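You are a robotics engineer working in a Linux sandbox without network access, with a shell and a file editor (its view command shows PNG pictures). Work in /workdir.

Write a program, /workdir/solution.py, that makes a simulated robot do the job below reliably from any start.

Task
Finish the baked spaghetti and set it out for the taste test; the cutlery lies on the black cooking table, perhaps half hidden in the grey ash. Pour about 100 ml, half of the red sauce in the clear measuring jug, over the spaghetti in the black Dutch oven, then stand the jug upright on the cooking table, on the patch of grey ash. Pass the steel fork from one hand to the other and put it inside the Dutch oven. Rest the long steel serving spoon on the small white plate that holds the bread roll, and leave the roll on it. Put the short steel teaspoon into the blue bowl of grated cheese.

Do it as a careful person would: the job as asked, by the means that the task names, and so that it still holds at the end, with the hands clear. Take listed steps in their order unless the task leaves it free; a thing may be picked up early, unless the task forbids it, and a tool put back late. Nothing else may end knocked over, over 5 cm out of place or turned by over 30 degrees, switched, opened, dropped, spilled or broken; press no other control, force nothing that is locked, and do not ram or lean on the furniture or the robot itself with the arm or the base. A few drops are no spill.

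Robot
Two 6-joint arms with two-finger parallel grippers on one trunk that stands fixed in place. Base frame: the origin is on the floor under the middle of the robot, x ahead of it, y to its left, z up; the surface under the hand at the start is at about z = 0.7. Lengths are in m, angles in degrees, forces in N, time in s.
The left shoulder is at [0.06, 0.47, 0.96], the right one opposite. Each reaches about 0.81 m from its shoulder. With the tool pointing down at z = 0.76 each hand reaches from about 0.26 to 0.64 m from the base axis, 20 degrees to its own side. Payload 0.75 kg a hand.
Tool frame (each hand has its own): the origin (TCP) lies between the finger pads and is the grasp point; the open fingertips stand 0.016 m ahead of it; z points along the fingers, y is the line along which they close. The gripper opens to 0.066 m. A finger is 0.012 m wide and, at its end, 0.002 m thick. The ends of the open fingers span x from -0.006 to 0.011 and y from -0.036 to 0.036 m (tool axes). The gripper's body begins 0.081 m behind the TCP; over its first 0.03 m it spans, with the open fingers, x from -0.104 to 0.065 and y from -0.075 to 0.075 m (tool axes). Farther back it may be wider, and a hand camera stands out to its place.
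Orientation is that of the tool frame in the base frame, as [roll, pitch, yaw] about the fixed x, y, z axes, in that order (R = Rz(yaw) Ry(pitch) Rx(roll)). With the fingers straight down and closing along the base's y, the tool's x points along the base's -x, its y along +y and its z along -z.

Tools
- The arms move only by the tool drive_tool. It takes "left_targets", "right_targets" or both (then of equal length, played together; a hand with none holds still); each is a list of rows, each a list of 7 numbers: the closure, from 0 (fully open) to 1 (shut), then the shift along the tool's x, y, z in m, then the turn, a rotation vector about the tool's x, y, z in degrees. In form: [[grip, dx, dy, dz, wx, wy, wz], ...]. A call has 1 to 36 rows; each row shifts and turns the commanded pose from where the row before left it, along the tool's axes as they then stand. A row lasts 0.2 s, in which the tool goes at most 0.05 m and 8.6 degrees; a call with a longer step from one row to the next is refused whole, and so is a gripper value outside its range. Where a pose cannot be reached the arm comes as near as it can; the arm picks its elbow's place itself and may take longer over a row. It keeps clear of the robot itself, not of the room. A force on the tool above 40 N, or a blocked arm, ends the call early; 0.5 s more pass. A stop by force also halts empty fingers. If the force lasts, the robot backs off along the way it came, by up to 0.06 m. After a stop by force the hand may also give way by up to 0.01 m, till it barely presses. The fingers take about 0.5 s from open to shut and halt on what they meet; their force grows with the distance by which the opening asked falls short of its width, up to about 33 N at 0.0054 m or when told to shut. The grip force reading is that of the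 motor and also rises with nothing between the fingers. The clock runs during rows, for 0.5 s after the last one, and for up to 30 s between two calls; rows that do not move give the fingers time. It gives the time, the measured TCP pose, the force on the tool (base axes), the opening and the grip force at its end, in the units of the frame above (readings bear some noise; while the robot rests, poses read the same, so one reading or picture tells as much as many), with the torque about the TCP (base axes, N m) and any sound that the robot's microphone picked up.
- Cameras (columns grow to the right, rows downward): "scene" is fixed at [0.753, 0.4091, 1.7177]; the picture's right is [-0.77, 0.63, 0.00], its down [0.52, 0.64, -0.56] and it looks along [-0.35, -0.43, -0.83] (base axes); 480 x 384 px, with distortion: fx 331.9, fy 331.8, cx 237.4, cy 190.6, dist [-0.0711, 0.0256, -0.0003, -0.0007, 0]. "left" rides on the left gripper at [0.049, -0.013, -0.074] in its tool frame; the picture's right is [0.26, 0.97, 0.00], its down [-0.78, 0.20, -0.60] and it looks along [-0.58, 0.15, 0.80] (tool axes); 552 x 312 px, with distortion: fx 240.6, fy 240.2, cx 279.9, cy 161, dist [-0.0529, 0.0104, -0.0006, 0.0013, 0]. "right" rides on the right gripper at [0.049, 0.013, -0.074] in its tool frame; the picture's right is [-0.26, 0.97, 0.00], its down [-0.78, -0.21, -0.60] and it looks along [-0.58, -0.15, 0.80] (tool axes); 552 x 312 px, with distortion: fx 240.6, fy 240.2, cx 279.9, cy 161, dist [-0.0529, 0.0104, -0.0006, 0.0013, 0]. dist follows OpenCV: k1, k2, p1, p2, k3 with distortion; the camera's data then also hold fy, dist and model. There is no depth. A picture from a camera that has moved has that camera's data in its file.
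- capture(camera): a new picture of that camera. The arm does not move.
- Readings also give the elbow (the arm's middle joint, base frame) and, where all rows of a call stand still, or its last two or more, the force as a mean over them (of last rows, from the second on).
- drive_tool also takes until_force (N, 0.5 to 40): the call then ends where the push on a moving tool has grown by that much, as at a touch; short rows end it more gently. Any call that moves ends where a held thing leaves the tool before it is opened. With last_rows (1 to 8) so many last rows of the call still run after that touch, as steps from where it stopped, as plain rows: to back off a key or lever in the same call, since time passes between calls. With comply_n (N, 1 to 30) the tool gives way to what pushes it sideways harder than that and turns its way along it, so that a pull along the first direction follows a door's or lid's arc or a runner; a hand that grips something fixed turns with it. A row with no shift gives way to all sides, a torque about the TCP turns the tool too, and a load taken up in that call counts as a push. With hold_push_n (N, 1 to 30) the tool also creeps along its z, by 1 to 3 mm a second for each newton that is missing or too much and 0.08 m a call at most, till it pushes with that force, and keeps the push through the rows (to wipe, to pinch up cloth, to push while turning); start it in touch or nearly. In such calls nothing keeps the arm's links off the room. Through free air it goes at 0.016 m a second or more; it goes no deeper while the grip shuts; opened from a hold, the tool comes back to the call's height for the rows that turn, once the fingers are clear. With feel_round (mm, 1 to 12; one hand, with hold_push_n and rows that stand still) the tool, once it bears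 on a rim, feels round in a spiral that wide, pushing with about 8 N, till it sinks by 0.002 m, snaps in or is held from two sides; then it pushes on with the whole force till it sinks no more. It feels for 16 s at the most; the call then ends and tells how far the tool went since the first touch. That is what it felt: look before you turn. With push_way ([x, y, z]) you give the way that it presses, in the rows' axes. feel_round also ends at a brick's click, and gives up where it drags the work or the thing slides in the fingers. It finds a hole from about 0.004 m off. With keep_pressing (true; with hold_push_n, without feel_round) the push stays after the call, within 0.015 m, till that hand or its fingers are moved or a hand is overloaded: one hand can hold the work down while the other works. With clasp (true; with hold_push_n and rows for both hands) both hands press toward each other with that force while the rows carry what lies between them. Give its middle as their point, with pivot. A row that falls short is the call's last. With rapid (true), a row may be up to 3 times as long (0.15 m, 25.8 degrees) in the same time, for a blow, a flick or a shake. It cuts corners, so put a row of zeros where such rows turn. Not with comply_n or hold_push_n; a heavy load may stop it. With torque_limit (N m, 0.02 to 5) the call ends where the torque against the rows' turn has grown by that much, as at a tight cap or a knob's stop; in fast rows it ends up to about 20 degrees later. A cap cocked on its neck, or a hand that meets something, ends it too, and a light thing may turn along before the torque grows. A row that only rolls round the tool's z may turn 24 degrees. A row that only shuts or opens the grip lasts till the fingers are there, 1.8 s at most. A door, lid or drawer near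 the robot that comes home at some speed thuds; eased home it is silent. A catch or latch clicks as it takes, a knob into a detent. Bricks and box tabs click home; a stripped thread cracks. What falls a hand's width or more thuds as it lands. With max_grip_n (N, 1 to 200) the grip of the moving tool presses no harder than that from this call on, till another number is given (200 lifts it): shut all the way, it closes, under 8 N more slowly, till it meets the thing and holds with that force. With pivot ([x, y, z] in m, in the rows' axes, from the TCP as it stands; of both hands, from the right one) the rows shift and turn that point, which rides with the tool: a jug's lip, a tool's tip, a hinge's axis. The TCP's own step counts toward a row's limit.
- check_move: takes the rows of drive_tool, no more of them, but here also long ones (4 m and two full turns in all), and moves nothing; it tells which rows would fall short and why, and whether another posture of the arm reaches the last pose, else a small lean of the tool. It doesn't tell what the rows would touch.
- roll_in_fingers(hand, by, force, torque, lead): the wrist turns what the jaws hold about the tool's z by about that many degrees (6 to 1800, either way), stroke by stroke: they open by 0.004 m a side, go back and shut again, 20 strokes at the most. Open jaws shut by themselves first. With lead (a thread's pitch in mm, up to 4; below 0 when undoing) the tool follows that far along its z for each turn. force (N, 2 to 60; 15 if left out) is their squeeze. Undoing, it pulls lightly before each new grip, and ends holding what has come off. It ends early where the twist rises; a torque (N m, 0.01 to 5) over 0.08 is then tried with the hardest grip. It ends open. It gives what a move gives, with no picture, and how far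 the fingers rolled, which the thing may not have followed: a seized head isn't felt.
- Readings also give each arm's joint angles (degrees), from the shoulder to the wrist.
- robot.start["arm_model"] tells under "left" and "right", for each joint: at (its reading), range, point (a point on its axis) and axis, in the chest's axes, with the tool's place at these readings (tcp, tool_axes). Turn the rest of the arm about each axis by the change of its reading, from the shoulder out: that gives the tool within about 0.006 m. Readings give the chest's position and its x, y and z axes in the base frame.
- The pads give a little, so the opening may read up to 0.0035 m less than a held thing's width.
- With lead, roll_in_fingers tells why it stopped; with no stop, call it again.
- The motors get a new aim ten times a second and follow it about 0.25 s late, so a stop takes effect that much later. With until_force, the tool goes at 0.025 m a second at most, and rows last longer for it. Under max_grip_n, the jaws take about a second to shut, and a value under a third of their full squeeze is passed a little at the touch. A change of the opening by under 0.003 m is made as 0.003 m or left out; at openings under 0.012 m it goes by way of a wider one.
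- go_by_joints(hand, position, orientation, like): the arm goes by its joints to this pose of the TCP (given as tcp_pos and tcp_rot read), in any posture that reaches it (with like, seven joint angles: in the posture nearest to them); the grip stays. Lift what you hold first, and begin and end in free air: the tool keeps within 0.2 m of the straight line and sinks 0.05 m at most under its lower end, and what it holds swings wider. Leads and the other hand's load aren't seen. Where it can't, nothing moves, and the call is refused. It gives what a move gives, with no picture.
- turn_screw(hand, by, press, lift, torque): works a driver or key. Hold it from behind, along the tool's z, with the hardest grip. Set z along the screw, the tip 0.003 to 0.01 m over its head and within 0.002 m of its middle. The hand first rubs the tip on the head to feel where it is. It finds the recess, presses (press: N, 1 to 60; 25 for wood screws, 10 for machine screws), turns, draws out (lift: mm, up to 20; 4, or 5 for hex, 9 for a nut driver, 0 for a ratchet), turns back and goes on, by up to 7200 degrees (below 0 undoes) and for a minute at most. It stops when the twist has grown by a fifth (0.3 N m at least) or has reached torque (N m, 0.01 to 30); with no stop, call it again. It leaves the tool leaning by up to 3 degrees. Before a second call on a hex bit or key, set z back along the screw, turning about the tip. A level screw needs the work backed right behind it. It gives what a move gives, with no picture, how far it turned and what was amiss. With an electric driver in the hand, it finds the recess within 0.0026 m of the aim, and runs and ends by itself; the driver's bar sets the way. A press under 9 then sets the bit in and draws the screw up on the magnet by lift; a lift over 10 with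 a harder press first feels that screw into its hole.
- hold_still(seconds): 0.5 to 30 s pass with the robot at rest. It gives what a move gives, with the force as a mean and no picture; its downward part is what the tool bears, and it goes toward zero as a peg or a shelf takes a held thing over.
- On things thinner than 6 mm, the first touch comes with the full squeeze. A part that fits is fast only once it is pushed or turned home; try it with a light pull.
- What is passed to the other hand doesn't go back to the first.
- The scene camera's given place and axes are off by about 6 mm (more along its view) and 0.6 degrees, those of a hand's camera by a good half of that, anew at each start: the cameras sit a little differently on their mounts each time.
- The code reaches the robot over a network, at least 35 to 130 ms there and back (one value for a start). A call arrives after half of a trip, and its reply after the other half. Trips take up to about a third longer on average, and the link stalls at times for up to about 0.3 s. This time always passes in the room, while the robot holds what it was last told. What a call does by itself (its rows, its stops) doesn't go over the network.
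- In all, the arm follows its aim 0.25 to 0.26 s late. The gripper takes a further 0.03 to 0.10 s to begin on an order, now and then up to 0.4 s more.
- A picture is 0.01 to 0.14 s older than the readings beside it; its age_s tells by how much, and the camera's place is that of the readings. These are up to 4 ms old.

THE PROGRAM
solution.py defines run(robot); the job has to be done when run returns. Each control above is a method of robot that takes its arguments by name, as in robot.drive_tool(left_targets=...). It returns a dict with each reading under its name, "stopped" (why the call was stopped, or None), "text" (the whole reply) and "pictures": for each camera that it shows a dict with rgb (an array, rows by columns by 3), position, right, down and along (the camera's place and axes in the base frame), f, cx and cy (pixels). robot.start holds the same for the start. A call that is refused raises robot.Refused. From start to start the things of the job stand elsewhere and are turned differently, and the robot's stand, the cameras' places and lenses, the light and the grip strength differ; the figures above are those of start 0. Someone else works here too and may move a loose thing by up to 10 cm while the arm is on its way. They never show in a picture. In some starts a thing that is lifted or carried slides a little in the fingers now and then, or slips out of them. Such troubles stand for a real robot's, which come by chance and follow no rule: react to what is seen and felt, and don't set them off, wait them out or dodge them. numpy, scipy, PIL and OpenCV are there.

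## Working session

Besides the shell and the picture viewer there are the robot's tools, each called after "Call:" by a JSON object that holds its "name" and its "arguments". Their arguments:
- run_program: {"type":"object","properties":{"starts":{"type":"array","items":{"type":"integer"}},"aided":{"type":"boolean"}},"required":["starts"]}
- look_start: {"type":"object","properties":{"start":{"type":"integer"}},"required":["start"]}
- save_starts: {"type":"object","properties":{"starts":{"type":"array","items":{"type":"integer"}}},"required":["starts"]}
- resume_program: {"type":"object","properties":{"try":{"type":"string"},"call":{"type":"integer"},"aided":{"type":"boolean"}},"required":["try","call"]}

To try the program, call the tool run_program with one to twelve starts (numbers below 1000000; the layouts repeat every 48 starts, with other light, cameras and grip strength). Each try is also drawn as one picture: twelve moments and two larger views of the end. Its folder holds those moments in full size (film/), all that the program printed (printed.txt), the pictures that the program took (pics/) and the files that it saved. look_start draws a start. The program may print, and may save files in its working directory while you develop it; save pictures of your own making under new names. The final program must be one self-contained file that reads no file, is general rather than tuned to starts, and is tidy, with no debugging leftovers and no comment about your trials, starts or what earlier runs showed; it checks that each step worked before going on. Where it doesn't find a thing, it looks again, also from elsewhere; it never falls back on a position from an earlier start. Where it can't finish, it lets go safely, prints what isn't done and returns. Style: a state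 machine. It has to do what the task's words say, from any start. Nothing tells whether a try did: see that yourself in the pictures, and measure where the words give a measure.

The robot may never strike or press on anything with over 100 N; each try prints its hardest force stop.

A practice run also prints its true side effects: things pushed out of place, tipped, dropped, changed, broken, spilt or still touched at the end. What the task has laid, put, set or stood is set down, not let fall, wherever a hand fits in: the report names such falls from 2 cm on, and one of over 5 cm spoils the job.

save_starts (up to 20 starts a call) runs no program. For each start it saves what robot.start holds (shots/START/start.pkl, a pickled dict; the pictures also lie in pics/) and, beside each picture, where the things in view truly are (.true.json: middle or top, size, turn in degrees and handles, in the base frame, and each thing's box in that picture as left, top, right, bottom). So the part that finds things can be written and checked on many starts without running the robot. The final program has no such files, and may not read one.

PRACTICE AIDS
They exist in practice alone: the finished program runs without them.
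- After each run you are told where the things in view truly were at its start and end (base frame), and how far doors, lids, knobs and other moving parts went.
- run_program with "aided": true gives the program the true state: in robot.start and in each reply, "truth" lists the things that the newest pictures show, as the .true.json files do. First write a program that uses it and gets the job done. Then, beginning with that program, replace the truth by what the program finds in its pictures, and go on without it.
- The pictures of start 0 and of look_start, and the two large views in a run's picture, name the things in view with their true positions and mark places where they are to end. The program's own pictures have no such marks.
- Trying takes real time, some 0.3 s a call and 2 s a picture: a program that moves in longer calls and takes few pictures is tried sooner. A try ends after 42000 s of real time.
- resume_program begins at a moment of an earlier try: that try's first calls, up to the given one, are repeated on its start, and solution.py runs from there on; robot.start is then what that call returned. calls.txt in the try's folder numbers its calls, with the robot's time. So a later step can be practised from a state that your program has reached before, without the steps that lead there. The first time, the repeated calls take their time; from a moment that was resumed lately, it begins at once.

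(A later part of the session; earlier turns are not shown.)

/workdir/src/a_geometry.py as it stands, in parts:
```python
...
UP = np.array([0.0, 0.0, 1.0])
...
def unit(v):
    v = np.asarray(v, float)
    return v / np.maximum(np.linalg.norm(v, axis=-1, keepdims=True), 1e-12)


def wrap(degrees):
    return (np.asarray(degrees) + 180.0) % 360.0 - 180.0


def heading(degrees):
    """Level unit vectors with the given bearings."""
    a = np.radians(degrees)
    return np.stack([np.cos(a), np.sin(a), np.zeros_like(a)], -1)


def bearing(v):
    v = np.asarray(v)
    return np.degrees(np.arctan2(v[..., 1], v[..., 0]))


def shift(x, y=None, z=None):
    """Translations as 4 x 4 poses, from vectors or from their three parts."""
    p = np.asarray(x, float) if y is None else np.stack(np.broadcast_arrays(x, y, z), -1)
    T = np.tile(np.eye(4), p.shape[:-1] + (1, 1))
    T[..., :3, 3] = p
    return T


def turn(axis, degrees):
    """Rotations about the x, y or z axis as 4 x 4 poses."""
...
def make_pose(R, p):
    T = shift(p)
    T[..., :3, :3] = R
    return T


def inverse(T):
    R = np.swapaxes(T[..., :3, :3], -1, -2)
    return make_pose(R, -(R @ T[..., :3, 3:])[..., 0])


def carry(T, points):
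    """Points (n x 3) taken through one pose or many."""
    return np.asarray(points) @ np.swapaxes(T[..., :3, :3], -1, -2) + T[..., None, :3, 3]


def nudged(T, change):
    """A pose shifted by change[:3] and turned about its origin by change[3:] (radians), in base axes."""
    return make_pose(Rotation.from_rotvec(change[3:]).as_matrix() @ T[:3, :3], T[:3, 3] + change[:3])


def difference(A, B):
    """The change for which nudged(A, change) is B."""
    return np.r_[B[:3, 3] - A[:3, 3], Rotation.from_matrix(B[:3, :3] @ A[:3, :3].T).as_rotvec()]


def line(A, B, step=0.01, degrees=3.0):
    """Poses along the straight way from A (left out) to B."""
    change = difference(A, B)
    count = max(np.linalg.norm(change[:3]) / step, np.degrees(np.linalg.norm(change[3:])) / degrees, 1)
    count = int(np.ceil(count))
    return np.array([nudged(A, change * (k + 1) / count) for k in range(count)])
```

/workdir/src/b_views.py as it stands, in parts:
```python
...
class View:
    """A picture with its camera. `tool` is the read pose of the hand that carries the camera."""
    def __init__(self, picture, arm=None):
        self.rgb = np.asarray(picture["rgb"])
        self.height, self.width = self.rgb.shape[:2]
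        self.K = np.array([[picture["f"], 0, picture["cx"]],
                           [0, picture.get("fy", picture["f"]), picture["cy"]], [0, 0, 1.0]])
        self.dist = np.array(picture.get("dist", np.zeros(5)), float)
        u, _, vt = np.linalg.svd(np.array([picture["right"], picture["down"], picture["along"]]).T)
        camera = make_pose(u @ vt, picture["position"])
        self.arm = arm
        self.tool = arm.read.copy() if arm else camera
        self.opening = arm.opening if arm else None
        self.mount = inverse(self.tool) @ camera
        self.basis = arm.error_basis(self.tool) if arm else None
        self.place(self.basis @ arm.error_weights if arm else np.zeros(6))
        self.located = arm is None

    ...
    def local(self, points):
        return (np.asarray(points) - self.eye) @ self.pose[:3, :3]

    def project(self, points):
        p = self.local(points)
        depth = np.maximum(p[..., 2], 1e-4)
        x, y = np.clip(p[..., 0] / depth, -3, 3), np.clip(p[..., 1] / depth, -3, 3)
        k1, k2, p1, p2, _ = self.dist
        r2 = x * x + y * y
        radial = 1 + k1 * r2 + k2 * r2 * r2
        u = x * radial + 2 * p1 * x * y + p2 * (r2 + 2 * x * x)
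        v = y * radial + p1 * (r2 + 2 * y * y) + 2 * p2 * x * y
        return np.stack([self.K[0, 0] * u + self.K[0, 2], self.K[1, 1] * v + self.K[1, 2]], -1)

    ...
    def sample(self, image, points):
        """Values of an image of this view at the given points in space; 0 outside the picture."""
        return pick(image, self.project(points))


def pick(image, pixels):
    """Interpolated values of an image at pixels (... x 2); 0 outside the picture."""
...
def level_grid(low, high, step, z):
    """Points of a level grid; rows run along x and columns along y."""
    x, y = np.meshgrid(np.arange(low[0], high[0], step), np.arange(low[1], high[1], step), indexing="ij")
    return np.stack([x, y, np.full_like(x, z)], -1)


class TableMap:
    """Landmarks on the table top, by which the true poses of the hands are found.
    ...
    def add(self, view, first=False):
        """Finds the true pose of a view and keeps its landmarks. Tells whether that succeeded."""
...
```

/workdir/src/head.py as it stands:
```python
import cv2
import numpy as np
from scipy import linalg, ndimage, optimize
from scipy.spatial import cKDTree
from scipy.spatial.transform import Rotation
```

View /workdir/dev/v.png

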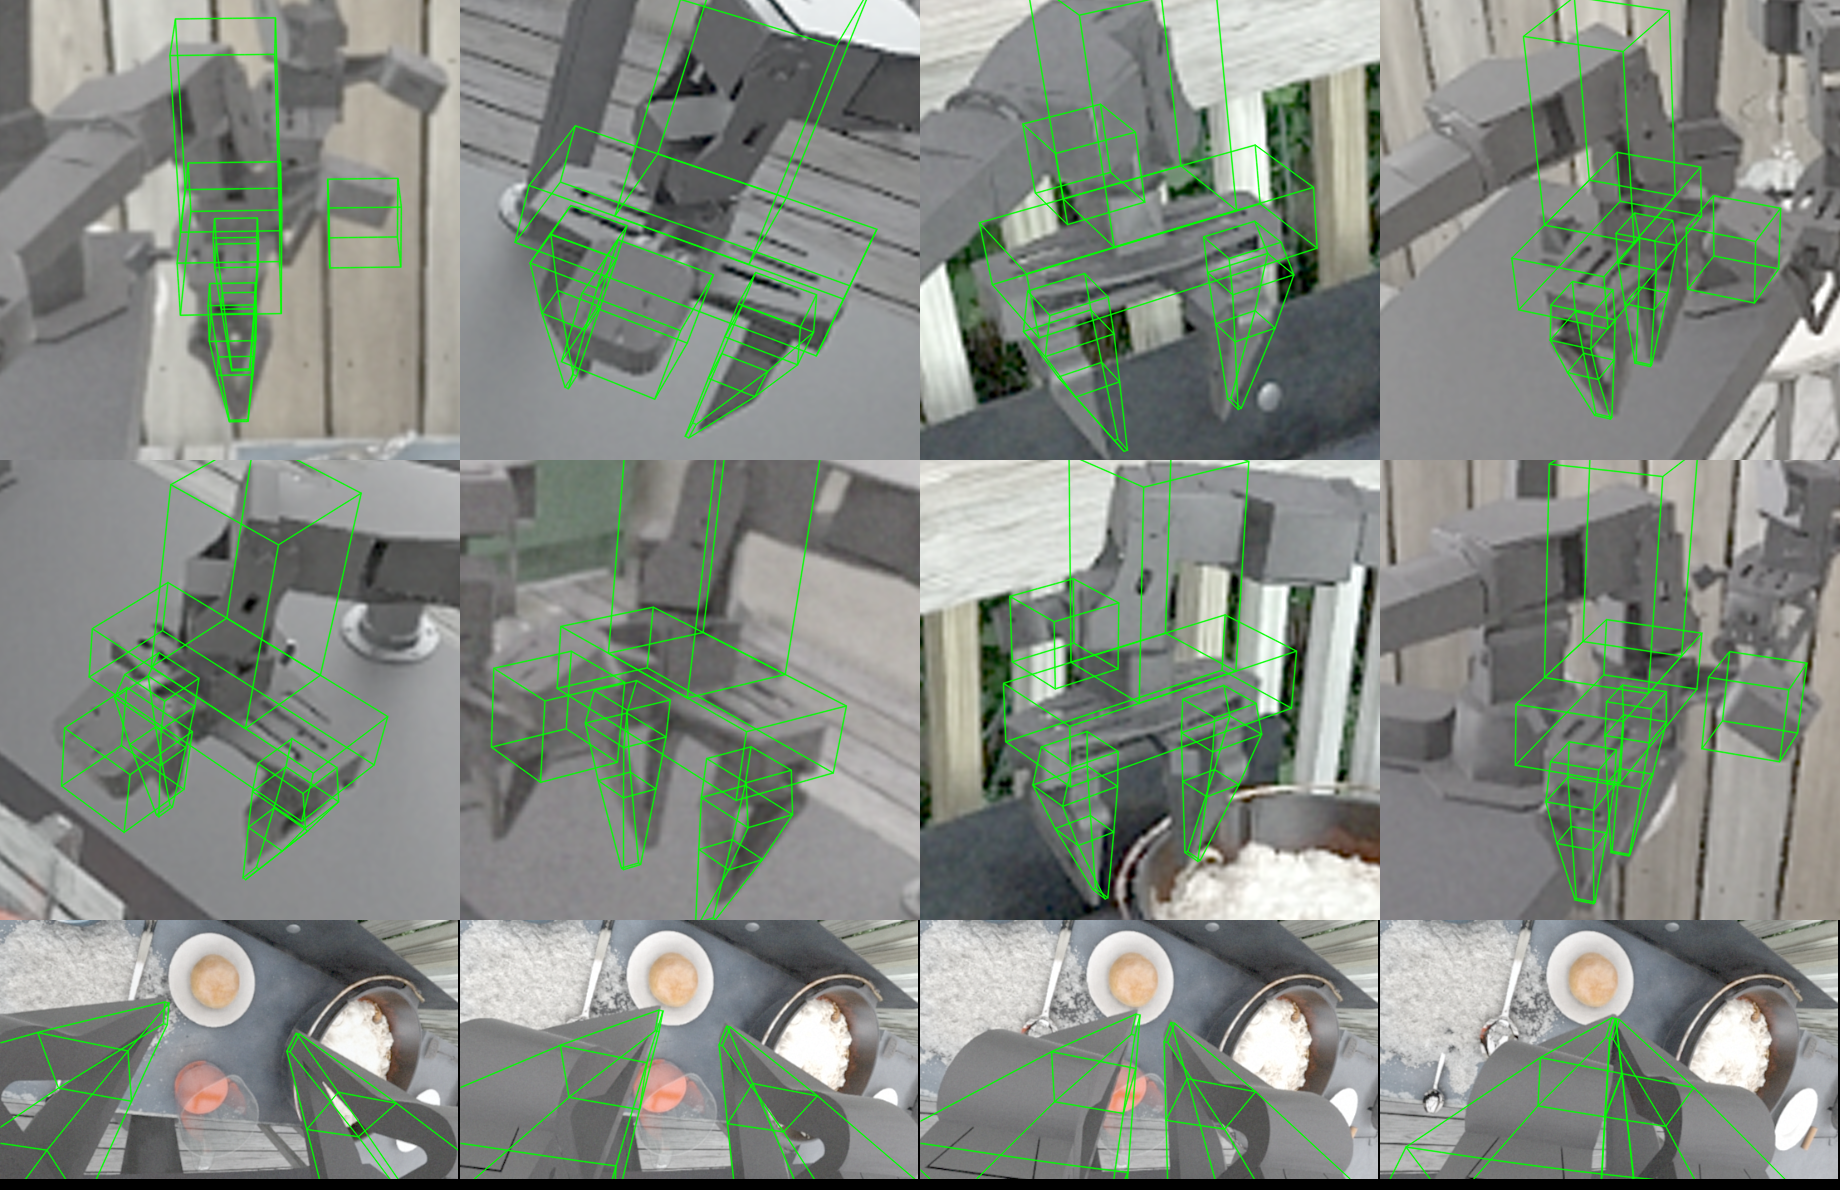

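```bash
cd /workdir
python3 - <<'E'
import re
p='/workdir/src/a_geometry.py';s=open(p).read()
s=s[:s.index('def nudged')]+'''def nudged(T, change):
    """Poses shifted by change[:3] and turned about their origins by change[3:] (radians), in base axes."""
    change = np.asarray(change)
    R = Rotation.from_rotvec(change[..., 3:].reshape(-1, 3)).as_matrix().reshape(change.shape[:-1] + (3, 3))
    return make_pose(R @ T[..., :3, :3], T[..., :3, 3] + change[..., :3])


def difference(A, B):
    """The change for which nudged(A, change) is B."""
    R = B[..., :3, :3] @ np.swapaxes(A[..., :3, :3], -1, -2)
    spin = Rotation.from_matrix(R.reshape(-1, 3, 3)).as_rotvec().reshape(R.shape[:-1])
    return np.concatenate([B[..., :3, 3] - A[..., :3, 3], spin], -1)


def apart(A, B):
    """Distance (m) and angle (degrees) between poses."""
    change = difference(A, B)
    return np.linalg.norm(change[..., :3], axis=-1), np.degrees(np.linalg.norm(change[..., 3:], axis=-1))


def line(A, B):
    """Closely spaced poses along the straight way from A to B."""
    distance, angle = apart(A, B)
    count = int(max(distance / 0.008, angle / 2.5)) + 2
    return nudged(A, np.linspace(0, 1, count)[:, None] * difference(A, B))


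def through(*poses):
    return np.concatenate([line(A, B) for A, B in zip(poses, poses[1:])])


def raised(T, height):
    return shift(0, 0, height) @ T


def combinations(*values):
    """All combinations of the values, as one flat array for each argument."""
    return [v.ravel() for v in np.meshgrid(*values, indexing="ij")]


'''
open(p,'w').write(s)
p='/workdir/src/b_views.py';s=open(p).read()
s=s.replace('''        self.opening = arm.opening if arm else None
''','''        self.open_view = arm.open_view(arm.opening) if arm else np.ones(self.rgb.shape[:2], np.float32)
''')
s=s.replace('''    def project(self, points):
        p = self.local(points)
''','''    def project(self, points):
        return self.to_pixels(self.local(points))

    def to_pixels(self, p):
''')
open(p,'w').write(s)
E
cat > src/c_arm.py <<'E'
# ------------------------------------------------------------------ arms

class Setback(Exception):
    """A step did not go as planned; the state machine decides how to go on."""


FULL_OPENING = 0.066
TIP = 0.016
# Cross sections of a finger: tool z, least and greatest tool x, thickness.
FINGER = np.array([[TIP, -0.006, 0.006, 0.003], [-0.030, -0.014, 0.016, 0.026],
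                   [-0.050, -0.022, 0.026, 0.038], [-0.081, -0.020, 0.024, 0.036]])
# The gripper's body, cameras and wrist as balls: tool x, y, z and radius.
PALM = np.array([[x, y, -0.099, 0.019] for x in (-0.01, 0.01) for y in np.linspace(-0.058, 0.058, 7)]
                + [[-0.080, 0, -0.108, 0.031], [-0.045, 0, -0.110, 0.022], [0.047, -0.012, -0.096, 0.019],
                   [0.047, 0.012, -0.096, 0.019]] + [[0, 0, z, 0.038] for z in (-0.135, -0.165, -0.195)])


def finger_section(z):
    return [np.interp(-z, -FINGER[:, 0], FINGER[:, k]) for k in (1, 2, 3)]


def hand_balls(opening):
    balls = []
    for z in (0.013, 0.007, 0.0, -0.008, -0.018, -0.030, -0.045, -0.062):
        low, high, thickness = finger_section(z)
        radius = max(thickness / 2, 0.003)
        balls += [[x, side * (opening + thickness) / 2, z, radius]
                  for x in (low + radius * 0.8, high - radius * 0.8) for side in (-1, 1)]
    return np.vstack([balls, PALM])


class Arm:
    """One arm. Poses given to it are true poses of the TCP; it converts them to its own readings."""

    ELBOW = np.array([0.06, 0.0, 0.3])
    FOREARM, HAND = 0.3, 0.1997
    LOWEST = np.array([-170, -95, 30, -160, 14, -169.0])
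    HIGHEST = np.array([170, 67, 168, 160, 118, 169.0])
    FRICTION = np.array([0.15, 1.0, 0.55, 0.25, 0.35, 0.3])

    def __init__(self, robot, name):
        self.robot, self.name = robot, name
        start = robot.start
        self.shoulder = np.array(start["arm_model"][name]["point"][1]) + start["chest position"]
        self.note(start)
        self.command = self.read.copy()
        self.closure = 0.0
        self.lag = np.array([0, 0.4, 0, 0, 0, 0.0])
        self.error_weights = np.zeros(self.error_basis(self.read).shape[-1])
        self.load = None
        self.masks = {}
        self.camera = View(start["pictures"][name])
        self.mount = inverse(self.read) @ self.camera.pose

    def note(self, reply):
        R = Rotation.from_euler("xyz", reply[self.name + "_tcp_rot"], degrees=True).as_matrix()
        self.read = make_pose(R, reply[self.name + "_tcp_pos"])
        self.opening = reply[self.name + "_gripper_width"]

    # kinematics

    def frames(self, q):
        """The frames of the six joints and of the TCP."""
        q = np.moveaxis(np.asarray(q), -1, 0)
        waist = shift(self.shoulder) @ turn("z", q[0])
        upper = waist @ turn("y", q[1])
        fore = upper @ shift(self.ELBOW) @ turn("y", q[2])
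        roll = fore @ shift(0, 0, self.FOREARM) @ turn("z", q[3])
        wrist = roll @ turn("y", q[4])
        hand = wrist @ turn("z", q[5])
        return waist, upper, fore, roll, wrist, hand, hand @ shift(0, 0, self.HAND)

    def forward(self, q):
        return self.frames(q)[-1]

    def joints(self, T):
        """Joint angles with the elbow up and the wrist bent down; the arm is stretched where T is too far."""
        wrist = T[..., :3, 3] - self.HAND * T[..., :3, 2] - self.shoulder
        upper, offset = np.linalg.norm(self.ELBOW), np.degrees(np.arctan2(self.ELBOW[0], self.ELBOW[2]))
        span = np.linalg.norm(wrist, axis=-1)

        def arccos(x):
            return np.degrees(np.arccos(np.clip(x, -1, 1)))

        waist = bearing(wrist)
        elbow = arccos((span ** 2 - upper ** 2 - self.FOREARM ** 2) / (2 * upper * self.FOREARM)) + offset
        lift = arccos(wrist[..., 2] / span) - arccos((span ** 2 + upper ** 2 - self.FOREARM ** 2) / (2 * upper * span)) - offset
        M = turn("y", -lift - elbow) @ turn("z", -waist) @ T
        twist = np.degrees(np.arctan2(M[..., 2, 1], -M[..., 2, 0]))
        return np.stack([waist, lift, elbow, bearing(M[..., :3, 2]), arccos(M[..., 2, 2]), twist], -1)

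    def leeway(self, q):
        """Degrees left to the nearest joint limit."""
        return np.minimum(q - self.LOWEST, self.HIGHEST - q).min(-1)

    def error_basis(self, T):
        """The ways in which the true pose may differ from a read one, each scaled to its usual size:
        joint offsets, sag of the joints, a misplaced base and a misplaced camera."""
        frames = self.frames(self.joints(T))
        tcp = T[..., :3, 3]
        columns = []

        def swing(axis, pivot, degrees):
            axis = np.broadcast_to(axis, tcp.shape) * np.radians(degrees)
            columns.append(np.concatenate([np.cross(axis, tcp - pivot), axis], -1))

        def slide(axis, metres):
            columns.append(np.concatenate([np.broadcast_to(axis, tcp.shape) * metres, 0 * tcp], -1))

        weight_at = tcp - 0.1 * T[..., :3, 2]
        for frame, along, offset, sag in zip(frames, (2, 1, 1, 2, 1, 2), (1.5, 1.5, 1.5, 3, 2, 2.5), (0, 1, 2, 8, 8, 0)):
            axis, pivot = frame[..., :3, along], frame[..., :3, 3]
            swing(axis, pivot, offset)
            if sag:
                swing(axis, pivot, sag * (np.cross(weight_at - pivot, -UP) * axis).sum(-1, keepdims=True))
        for k in range(3):
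            slide(np.eye(3)[k], 0.007)
            swing(np.eye(3)[k], self.shoulder, 1.2)
            slide(T[..., :3, k], 0.004)
            swing(T[..., :3, k], tcp, 1.0)
        return np.stack(columns, -1)

    def as_true(self, T):
        return nudged(T, self.error_basis(T) @ self.error_weights)

    def as_read(self, T):
        read = T
        for _ in range(2):
            read = nudged(T, -self.error_basis(read) @ self.error_weights)
        return read

    @property
    def pose(self):
        return self.as_true(self.read)

    def balls(self, T, opening=None, load=None):
        """Centres and radii of balls that cover the arm, the hand and a load (points in the tool frame)."""
        hand = hand_balls(self.opening if opening is None else opening)
        if load is not None:
            hand = np.vstack([hand, np.c_[load, np.full(len(load), 0.002)]])
        frames = self.frames(self.joints(T))
        elbow, wrist = frames[2][..., None, :3, 3], frames[3][..., None, :3, 3]
        forearm = elbow + np.linspace(0, 0.87, 8)[:, None] * (wrist - elbow)
        return np.concatenate([carry(T, hand[:, :3]), forearm], -2), np.r_[hand[:, 3], [0.034] * 8]

    def open_view(self, opening):
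        """Where the hand's camera sees past the fingers (1) and where not (0)."""
        key = round(opening / 0.002)
        if key not in self.masks:
            mask = np.ones(self.camera.rgb.shape[:2], np.uint8)
            for side in (-1, 1):
                slices = []
                for z in np.linspace(TIP, -0.064, 17):
                    low, high, thickness = finger_section(z)
                    corners = [[x, side * (opening / 2 + y), z] for x in (low, high + 0.001) for y in (0, thickness + 0.002)]
                    slices.append(self.camera.to_pixels(carry(inverse(self.mount), corners)))
                for pair in zip(slices, slices[1:]):
                    cv2.fillConvexPoly(mask, cv2.convexHull(np.vstack(pair).astype(np.int32)), 0)
            self.masks[key] = cv2.erode(mask, np.ones((15, 15))).astype(np.float32)
        return self.masks[key]

    # motion

    def send(self, commands, **options):
        """Drives through commanded poses, one to a row."""
        for first in range(0, len(commands), 36):
            poses = np.concatenate([[self.command], commands[first:first + 36]])
            steps = inverse(poses[:-1]) @ poses[1:]
            turns = Rotation.from_matrix(steps[:, :3, :3]).as_rotvec(degrees=True)
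            rows = np.c_[np.full(len(steps), self.closure), steps[:, :3, 3], turns].tolist()
            reply = self.robot.drive_tool(**{self.name + "_targets": rows}, **options)
            self.note(reply)
            self.command = poses[-1]
            if reply["stopped"] or "out of reach" in reply["text"]:
                self.command = self.read.copy()
                raise Setback(f"the {self.name} arm was held up ({reply['stopped'] or 'out of reach'})")

    def follow(self, path, pace=1.0, free=True):
        """Moves along true poses at a share of full pace, with a lead against the joints' friction.
        In free moves the remaining lag is learnt."""
        now = self.joints(self.read)
        q = self.joints(self.as_read(path))
        q += np.linspace(1, 0, len(q))[:, None] ** 4 * wrap(now - q[0])
        poses = self.forward(q)
        distance, angle = apart(poses[:-1], poses[1:])
        effort = np.maximum(np.maximum(distance / 0.028, angle / 6.0), np.abs(np.diff(q, axis=0)).max(1) / 9.0)
        effort = np.r_[0, np.cumsum(effort / pace + 1e-9)]
        count = int(np.ceil(effort[-1])) + 2
        speed = np.minimum(np.minimum(np.arange(count) + 1, count - np.arange(count)), 3)
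        times = np.cumsum(speed) / speed.sum() * effort[-1]
        q = np.stack([np.interp(times, effort, q[:, k]) for k in range(6)], -1)

        lead = np.clip((self.joints(self.command) - now + self.lag) / self.FRICTION, -1, 1)
        commands, last = [self.command], now
        for row in q:
            lead, last = np.clip(lead + (row - last) / 0.06, -1, 1), row
            aim = self.forward(row - self.lag + lead * self.FRICTION)
            distance, angle = apart(commands[-1], aim)
            parts = int(max(distance / 0.046, angle / 8.0)) + 1
            commands += list(nudged(commands[-1], np.outer(np.arange(1, parts + 1) / parts, difference(commands[-1], aim))))
        self.send(np.array(commands[1:]))
        if free:
            self.lag += 0.8 * np.clip(self.joints(self.read) - q[-1], -1.5, 1.5)

    def settle(self, goal, within=0.0015, tries=4):
        """Corrects the pose until the TCP is near the goal; returns the distance left."""
        for _ in range(tries):
            distance, angle = apart(self.pose, goal)
            if distance < within and angle < within * 500:
                break
            self.follow(line(self.pose, goal), 0.4)
        return apart(self.pose, goal)[0]

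    def set_opening(self, opening, **options):
        self.closure = float(np.clip(1 - opening / FULL_OPENING, 0, 1))
        self.send(np.array([self.command] * 2), **options)

    def wait(self, seconds):
        self.note(self.robot.hold_still(seconds=seconds))


E
cat > src/e_room.py <<'E'
# ------------------------------------------------------------------ planning

class Room:
    """What is known of the surroundings, and the ways through them."""

    PLATFORM_EDGE, PLATFORM_TOP = 0.18, 0.835
    RAILING_TOP = 1.13
    DIRECTIONS = unit([d for d in np.ndindex(3, 3, 3) if d != (1, 1, 1)] - np.ones(3))

    def __init__(self, arms):
        self.arms = arms
        self.things = {}
        self.floor = 0.87
        self.wall = 0.59

    def obstacles(self, arm, ignore=()):
        """A search tree of points on the things and on the other arm."""
        clouds = [thing.points() for name, thing in self.things.items() if name not in ignore and not thing.held]
        for other in self.arms:
            if other is not arm and other.name not in ignore:
                centres, radii = other.balls(other.pose, load=None if "load" in ignore else other.load)
                clouds.append((centres[:, None] + radii[:, None, None] * self.DIRECTIONS).reshape(-1, 3))
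        return cKDTree(np.vstack(clouds + [[[9.0, 9.0, 9.0]]]))

    def gaps(self, tree, centres, radii, floor=True):
        """The free space round balls."""
        x, z = centres[..., 0], centres[..., 2]
        gap = np.minimum(tree.query(centres, distance_upper_bound=0.1)[0], 0.1)
        gap = np.minimum(gap, np.maximum(self.wall - x, z - self.RAILING_TOP))
        gap = np.minimum(gap, np.hypot(np.maximum(x - self.PLATFORM_EDGE, 0), np.maximum(z - self.PLATFORM_TOP, 0)))
        if floor:
            gap = np.minimum(gap, z - self.floor)
        return gap - radii

    def clearance(self, arm, poses, tree=None, opening=None, load=None, floor=True):
        """The least free space round an arm at each of the poses; -1 where the arm cannot take the pose."""
        tree = self.obstacles(arm) if tree is None else tree
        poses = np.asarray(poses)
        result = np.full(poses.shape[:-2], -1.0)
        near = arm.leeway(arm.joints(poses)) > -20
        if near.any():
            near[near] = arm.leeway(arm.joints(arm.as_read(poses[near]))) > 0
        if near.any():
            centres, radii = arm.balls(poses[near], opening, load)
            gaps = self.gaps(tree, centres, radii, floor).min(-1)
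            camera = carry(poses[near], PALM[14:15, :3])
            folded = np.linalg.norm(centres[:, -8:] - camera, axis=-1).min(-1) < 0.072
            result[near] = np.where(folded, -1.0, gaps)
        return result

    def passable(self, arm, path, tree, margin):
        """Whether the arm can follow a path; near its ends it may be as close to things as it is at those ends."""
        q = arm.joints(path)
        if np.abs(np.diff(q, axis=0)).max() > 25:
            return False
        gaps = self.clearance(arm, path, tree, load=arm.load)
        travelled = np.r_[0, np.cumsum(apart(path[:-1], path[1:])[0])]
        needed = np.minimum(gaps[0] - 0.003 + 0.15 * travelled, gaps[-1] - 0.003 + 0.15 * (travelled[-1] - travelled))
        if gaps[0] < -0.5:
            gaps, needed = gaps[travelled > 0.02], 0 * needed[travelled > 0.02]
        return bool(len(gaps) and np.all(gaps >= np.clip(needed, -0.02, margin)))

    def route(self, arm, goal, start=None, margin=0.02, level=False):
        """A free path to a pose, or None. With `level` the hand turns about the vertical only."""
        start = arm.pose if start is None else start
        tree = self.obstacles(arm)
        low = min(start[2, 3], goal[2, 3])
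        for height in low + np.array([0, 0.015, 0.04, 0.08, 0.13, 0.18, 0.24, 0.30]):
            A, B = (raised(T, max(0, height - T[2, 3])) for T in (start, goal))
            for middle in self.level_ways(arm, A, B) if level else self.joint_ways(arm, A, B):
                path = np.concatenate([line(start, A), middle, line(B, goal)])
                if self.passable(arm, path, tree, margin):
                    return path
        return None

    @staticmethod
    def joint_ways(arm, A, B):
        a, b = arm.joints(A), arm.joints(B)
        share = np.linspace(0, 1, int(np.abs(b - a).max() / 1.5) + 2)[:, None]
        for bulge in (0, 12, 25):
            yield arm.forward(a + share * (b - a) + np.sin(np.pi * share) * [0, -bulge, 0.6 * bulge, 0, 0.4 * bulge, 0])
        yield line(A, B)

    @staticmethod
    def level_ways(arm, A, B):
        R = B[:3, :3] @ A[:3, :3].T
        yaw = np.degrees(np.arctan2(R[1, 0] - R[0, 1], R[0, 0] + R[1, 1]))
        rest = difference(A, make_pose(turn("z", -yaw)[:3, :3] @ B[:3, :3], B[:3, 3]))
        across = np.cross(UP, unit(rest[:3]))
        for angle in (yaw, yaw - 360 * np.sign(yaw)):
            share = np.linspace(0, 1, int(max(abs(angle) / 2.5, np.linalg.norm(rest[:3]) / 0.008)) + 2)[:, None]
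            turned = nudged(nudged(A, share * rest), share * [0, 0, 0, 0, 0, np.radians(angle)])
            for bulge in (0, 0.04, -0.04, 0.09, -0.09):
                yield shift(np.sin(np.pi * share) * across * bulge) @ turned

    def outlooks(self, arm, points, distance, slants, earlier=(), worth=1.0):
        """Poses from which the arm's camera sees most of the points, best first.
        Directions from which earlier views have seen a point count for less."""
        points = np.asarray(points)
        slant, side, aim, roll = combinations(slants, np.arange(0, 360, 30), (-6, -22), np.arange(0, 360, 20))
        cameras = (shift(points.mean(0)) @ turn("z", side) @ turn("y", 180 - slant) @ shift(0, 0, -distance)
                   @ turn("z", roll) @ turn("x", aim))
        poses = cameras @ inverse(arm.mount)
        usable = self.clearance(arm, poses, load=arm.load) > 0.025
        usable &= arm.leeway(arm.joints(poses)) > 8
        poses, cameras = poses[usable], cameras[usable]
        if not len(poses):
            return poses
        eyes = cameras[:, None, :3, 3]
        gain = pick(arm.open_view(arm.opening), arm.camera.to_pixels(carry(inverse(cameras), points))) * worth
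        gain *= self.unhidden(eyes, points)
        for view in earlier:
            alike = np.exp(-(np.linalg.norm(unit(eyes - points) - unit(view.eye - points), axis=-1) / 0.5) ** 2)
            gain *= 1 - view.sample(view.open_view, points) * (0.3 + 0.6 * alike)
        travel = np.abs(arm.joints(poses) - arm.joints(arm.read)).max(1)
        return poses[np.argsort(-gain.sum(1) * (1 - travel / 1200))]

    def unhidden(self, eyes, points):
        """Whether the lines from the eyes to the points pass by the platform and the tall things."""
        rise = eyes - points
        spots = points + rise * ((self.PLATFORM_TOP - points[:, 2]) / rise[..., 2])[..., None]
        free = (spots[..., 0] > self.PLATFORM_EDGE) | (points[:, 2] > self.PLATFORM_TOP)
        for thing in self.things.values():
            if thing.held or not thing.shape.radius:
                continue
            centre, top = thing.pose[:3, 3], thing.pose[2, 3] + thing.shape.height
            outside = np.linalg.norm((points - centre)[:, :2], axis=-1) > thing.shape.radius + 0.05 * (thing.name == "jug")
            for share in (0.5, 1.0):
                spots = points + rise * (share * np.maximum(top - points[:, 2], 0) / rise[..., 2])[..., None]
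                free &= ~outside | (np.linalg.norm((spots - centre)[..., :2], axis=-1) > thing.shape.radius)
        return free


E
cat > dev/rec.py <<'E'
import pickle,time
class Rec:
    def __init__(s,robot):
        s.r=robot;s.start=robot.start;s.Refused=robot.Refused;s.log=[('start',{},s.cl(robot.start))]
    def cl(s,r): return {k:(v if k!='pictures' else {c:dict(p) for c,p in v.items()}) for k,v in r.items()}
    def __getattr__(s,n):
        def f(**k):
            r=getattr(s.r,n)(**k); s.log.append((n,k,s.cl(r))); return r
        return f
    def save(s): pickle.dump(s.log,open('log.pkl','wb'))
np.set_printoptions(precision=1,suppress=True,linewidth=220)
E
cat > dev/exp2.py <<'E'
def run(robot):
    robot=Rec(robot)
    try: survey(robot)
    finally: robot.save()
def survey(robot):
    L,R=arms=[Arm(robot,n) for n in('left','right')];room=Room(arms);M=TableMap(arms)
    def go(a,T):
        p=room.route(a,T)
        if p is None: return False
        a.follow(p);return True
    def snap(a): return View(robot.capture(camera=a.name)['pictures'][a.name],a)
    def look(a,pts,dist,slants,earlier,worth=1.0):
        t=time.time()
        for T in room.outlooks(a,pts,dist,slants,earlier,worth)[:30]:
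            if go(a,T):
                v=snap(a);ok=M.add(v,not M.views);print(a.name,ok,(difference(T,a.pose)*[1e3,1e3,1e3,57,57,57]),v.error*[1e3,1e3,1e3,57,57,57],round(time.time()-t,1));earlier.append(v);return v
        print('no view')
    park=lambda a: shift(.28,a.shoulder[1]*1.0,1.12)@turn('y',180)
    print(go(R,park(R)),go(L,park(L)))
    scene=View(robot.capture(camera='scene')['pictures']['scene'])
    zone=level_grid((.24,.04),(.66,.44),.04,.705).reshape(-1,3);E=[]
    for i in range(6):
        look(L,zone,.36,(0,12,24),E)
        if i==2: print('scene',M.add(scene))
    T={t['name']:t for t in robot.start['truth']};c=np.array(T['measuring jug']['centre'])*[1,1,0];sp=np.array(T['cooking table coal spot']['top'])
    jug=np.vstack([c+heading(np.arange(0,360,30))*r+UP*z for r,z in((.105,.83),(.1,.76),(.05,.73))]+[sp+heading(np.arange(0,360,60))*.06])
    E=[]
    for i in range(2): look(L,jug,.3,(15,30,45),E)
    go(L,park(L))
    for i in range(3): look(R,jug,.3,(15,30,45),E)
    c=np.array(T['dutch oven']['centre'])*[1,1,0];E=[]
    for i in range(2): look(R,c+heading(np.arange(0,360,15))*.15+UP*.85,.33,(0,15,30),E)
    for d in ([0,0,-.05],[.01,0,0],[0,0,.004],[-.004,.003,0],[0,0,-.1]):
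        G=shift(d)@R.pose;R.follow(line(R.pose,G),.4);e=[difference(G,R.pose)[:3]*1e3]
        for k in range(3): R.settle(G,.001,1);e.append(difference(G,R.pose)[:3]*1e3)
        print(*e)
E
cat src/head.py src/a_geometry.py src/b_views.py src/c_arm.py src/e_room.py dev/rec.py dev/exp2.py > solution.py; python3 -c "import solution"
```

```text
(no output)
```

Call:
{"name": "run_program", "arguments": {"starts": [3], "aided": true}}

```text
start 3: the program ran to its end; ended at 109 s after 48 calls; force stops 0; side effects: none; picture: runs/006_start3/film.png
truly, at the start (base frame, m): measuring jug middle [0.315, -0.03, 0.772], turned 180.0 degrees; dutch oven middle [0.452, -0.331, 0.777], turned 165.0 degrees; cooking table coal spot top [0.45, 0.18, 0.7], turned -90.0 degrees; fork middle [0.425, 0.31, 0.711], turned 85.0 degrees; serving spoon middle [0.41, 0.11, 0.711], turned 0.0 degrees; bread plate middle [0.53, 0.0, 0.71], turned -90.0 degrees; teaspoon middle [0.303, 0.242, 0.707], turned 30.0 degrees; parmesan bowl middle [0.531, 0.299, 0.728], turned -92.0 degrees; cheesy meatball middle [0.376, -0.242, 0.787]; cheesy meatball middle [0.473, -0.204, 0.786]; baked spaghetti serving middle [0.385, -0.249, 0.766]; plain meatball middle [0.334, -0.296, 0.787]; baked spaghetti serving middle [0.476, -0.227, 0.768]; baked spaghetti serving middle [0.441, -0.288, 0.77]; baked spaghetti serving middle [0.344, -0.328, 0.765]; bread roll middle [0.53, 0.0, 0.73]
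truly, at the end (base frame, m): measuring jug middle [0.315, -0.03, 0.772], turned 180.0 degrees; dutch oven middle [0.452, -0.331, 0.777], turned 165.0 degrees; cooking table coal spot top [0.45, 0.18, 0.7], turned -90.0 degrees; fork middle [0.425, 0.31, 0.711], turned 85.0 degrees; serving spoon middle [0.41, 0.11, 0.711], turned 0.0 degrees; bread plate middle [0.53, 0.0, 0.71], turned -90.0 degrees; teaspoon middle [0.303, 0.242, 0.707], turned 30.0 degrees; parmesan bowl middle [0.531, 0.299, 0.728], turned -92.0 degrees; wire bail middle [0.425, -0.422, 0.835], turned to -0.0 degrees (shut 0.0, open 90.0); cheesy meatball middle [0.368, -0.426, 0.79]; baked spaghetti serving middle [0.426, -0.437, 0.768]; baked spaghetti serving middle [0.37, -0.405, 0.763]; baked spaghetti serving middle [0.463, -0.374, 0.77]; baked spaghetti serving middle [0.48, -0.439, 0.769]; baked spaghetti serving middle [0.405, -0.339, 0.767]; baked spaghetti serving middle [0.344, -0.328, 0.765]
truly, parts that move: wire bail turns from 0 (shut) to 90 (open) degrees: -0 at the start, -0 to -0 on the way, -0 at the end
True True
left True [-1.9 -3.9 -3.9  0.1  0.7 -0.3] [0. 0. 0. 0. 0. 0.] 3.5
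left True [ 1.2 -5.7 -7.1 -0.4  0.8 -1.7] [  1.1  -1.4 -11.1   0.    1.9  -1.7] 8.5
left True [ 0.6 -2.3 -5.9 -0.5  0.3  0.3] [  3.5  -1.6 -12.3  -0.8   0.4  -1.4] 4.8
scene False
left True [ 3.7 -0.9  5.1 -0.1 -0.6  0.1] [ 5.2 -2.2 -9.4 -1.2  2.1 -1.9] 6.2
left True [-3.1 -1.8 -1.7 -0.2  0.1  0.1] [  2.3  -0.4 -13.4   0.3  -0.8  -0.1] 14.0
left True [ 1.6  1.7  1.9 -0.  -0.5  0.7] [  2.   -1.1 -11.7  -1.2  -0.3  -1.4] 7.0
left True [ 1.7  0.7  4.6  0.2 -0.2  0. ] [ 2.6 -1.9  1.9 -2.1 -0.3 -1.2] 6.2
left True [-0.9 -0.5  1.   0.3  0.2 -0.3] [ 2.9 -0.8 -3.3 -1.5 -1.   0.6] 6.3
right True [-8.2  0.9 -5.5 -2.   0.9  2.2] [-3.1 -3.  -3.5 -2.   2.4  1.9] 8.2
right True [-2.6  0.2  0.4  0.1  0.2  0.5] [-1.8 -0.5 -2.7 -1.3  1.3  2.1] 5.2
right True [ 1.9 -0.1 -3.5  0.4  0.1 -0. ] [-4.4 -2.4 -3.9  0.9  1.3  2.9] 6.5
right False [-0.2  0.5  1.4  0.1 -0.1 -0.3] [-0.8 -5.4 -7.1 -1.8  4.   1.5] 5.2
right False [-3.1 -2.9 -1.3  0.6 -0.1 -0.1] [-3.4  1.4 -6.3 -0.1  2.   2.9] 5.6
[ 0.1  0.1 -4. ] [0.1 0.3 4.4] [-1.   0.7 -3.3] [-1.7  1.1  3.4]
[ 1.1 -0.3 -3.1] [ 0.8 -1.6  3.4] [-1.   0.2 -5.2] [1.6 0.  3.7]
[-0.2 -0.2  0.7] [-0.2 -0.2  0.7] [-0.2 -0.2  0.7] [-0.2 -0.2  0.7]
[-1.  -1.8 -1. ] [-0.4  0.7  1.1] [ 1.6 -0.2 -3.5] [-0.3 -0.3  3.2]
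[-1.1  2.5 -4. ] [0.8 1.9 3.5] [-1.3  0.4 -3.6] [1.5 1.  3.6]
```

```bash
cd /workdir && ls && wc -l src/* dev/*.py
```

```text
dev
pics
runs
shots
solution.py
src
start0
  101 src/a_geometry.py
  221 src/b_views.py
  221 src/c_arm.py
  133 src/e_room.py
    7 src/head.py
   35 dev/cam.py
   28 dev/exp1.py
   36 dev/exp2.py
   84 dev/exp_core.py
   19 dev/layouts.py
   34 dev/lib.py
   15 dev/mont.py
   11 dev/rec.py
   15 dev/t1.py
   25 dev/t10.py
   71 dev/t2.py
   13 dev/t3.py
   16 dev/t4.py
   34 dev/t5.py
   16 dev/t6.py
    8 dev/t7.py
   39 dev/t8.py
   16 dev/t9.py
 1198 total
```

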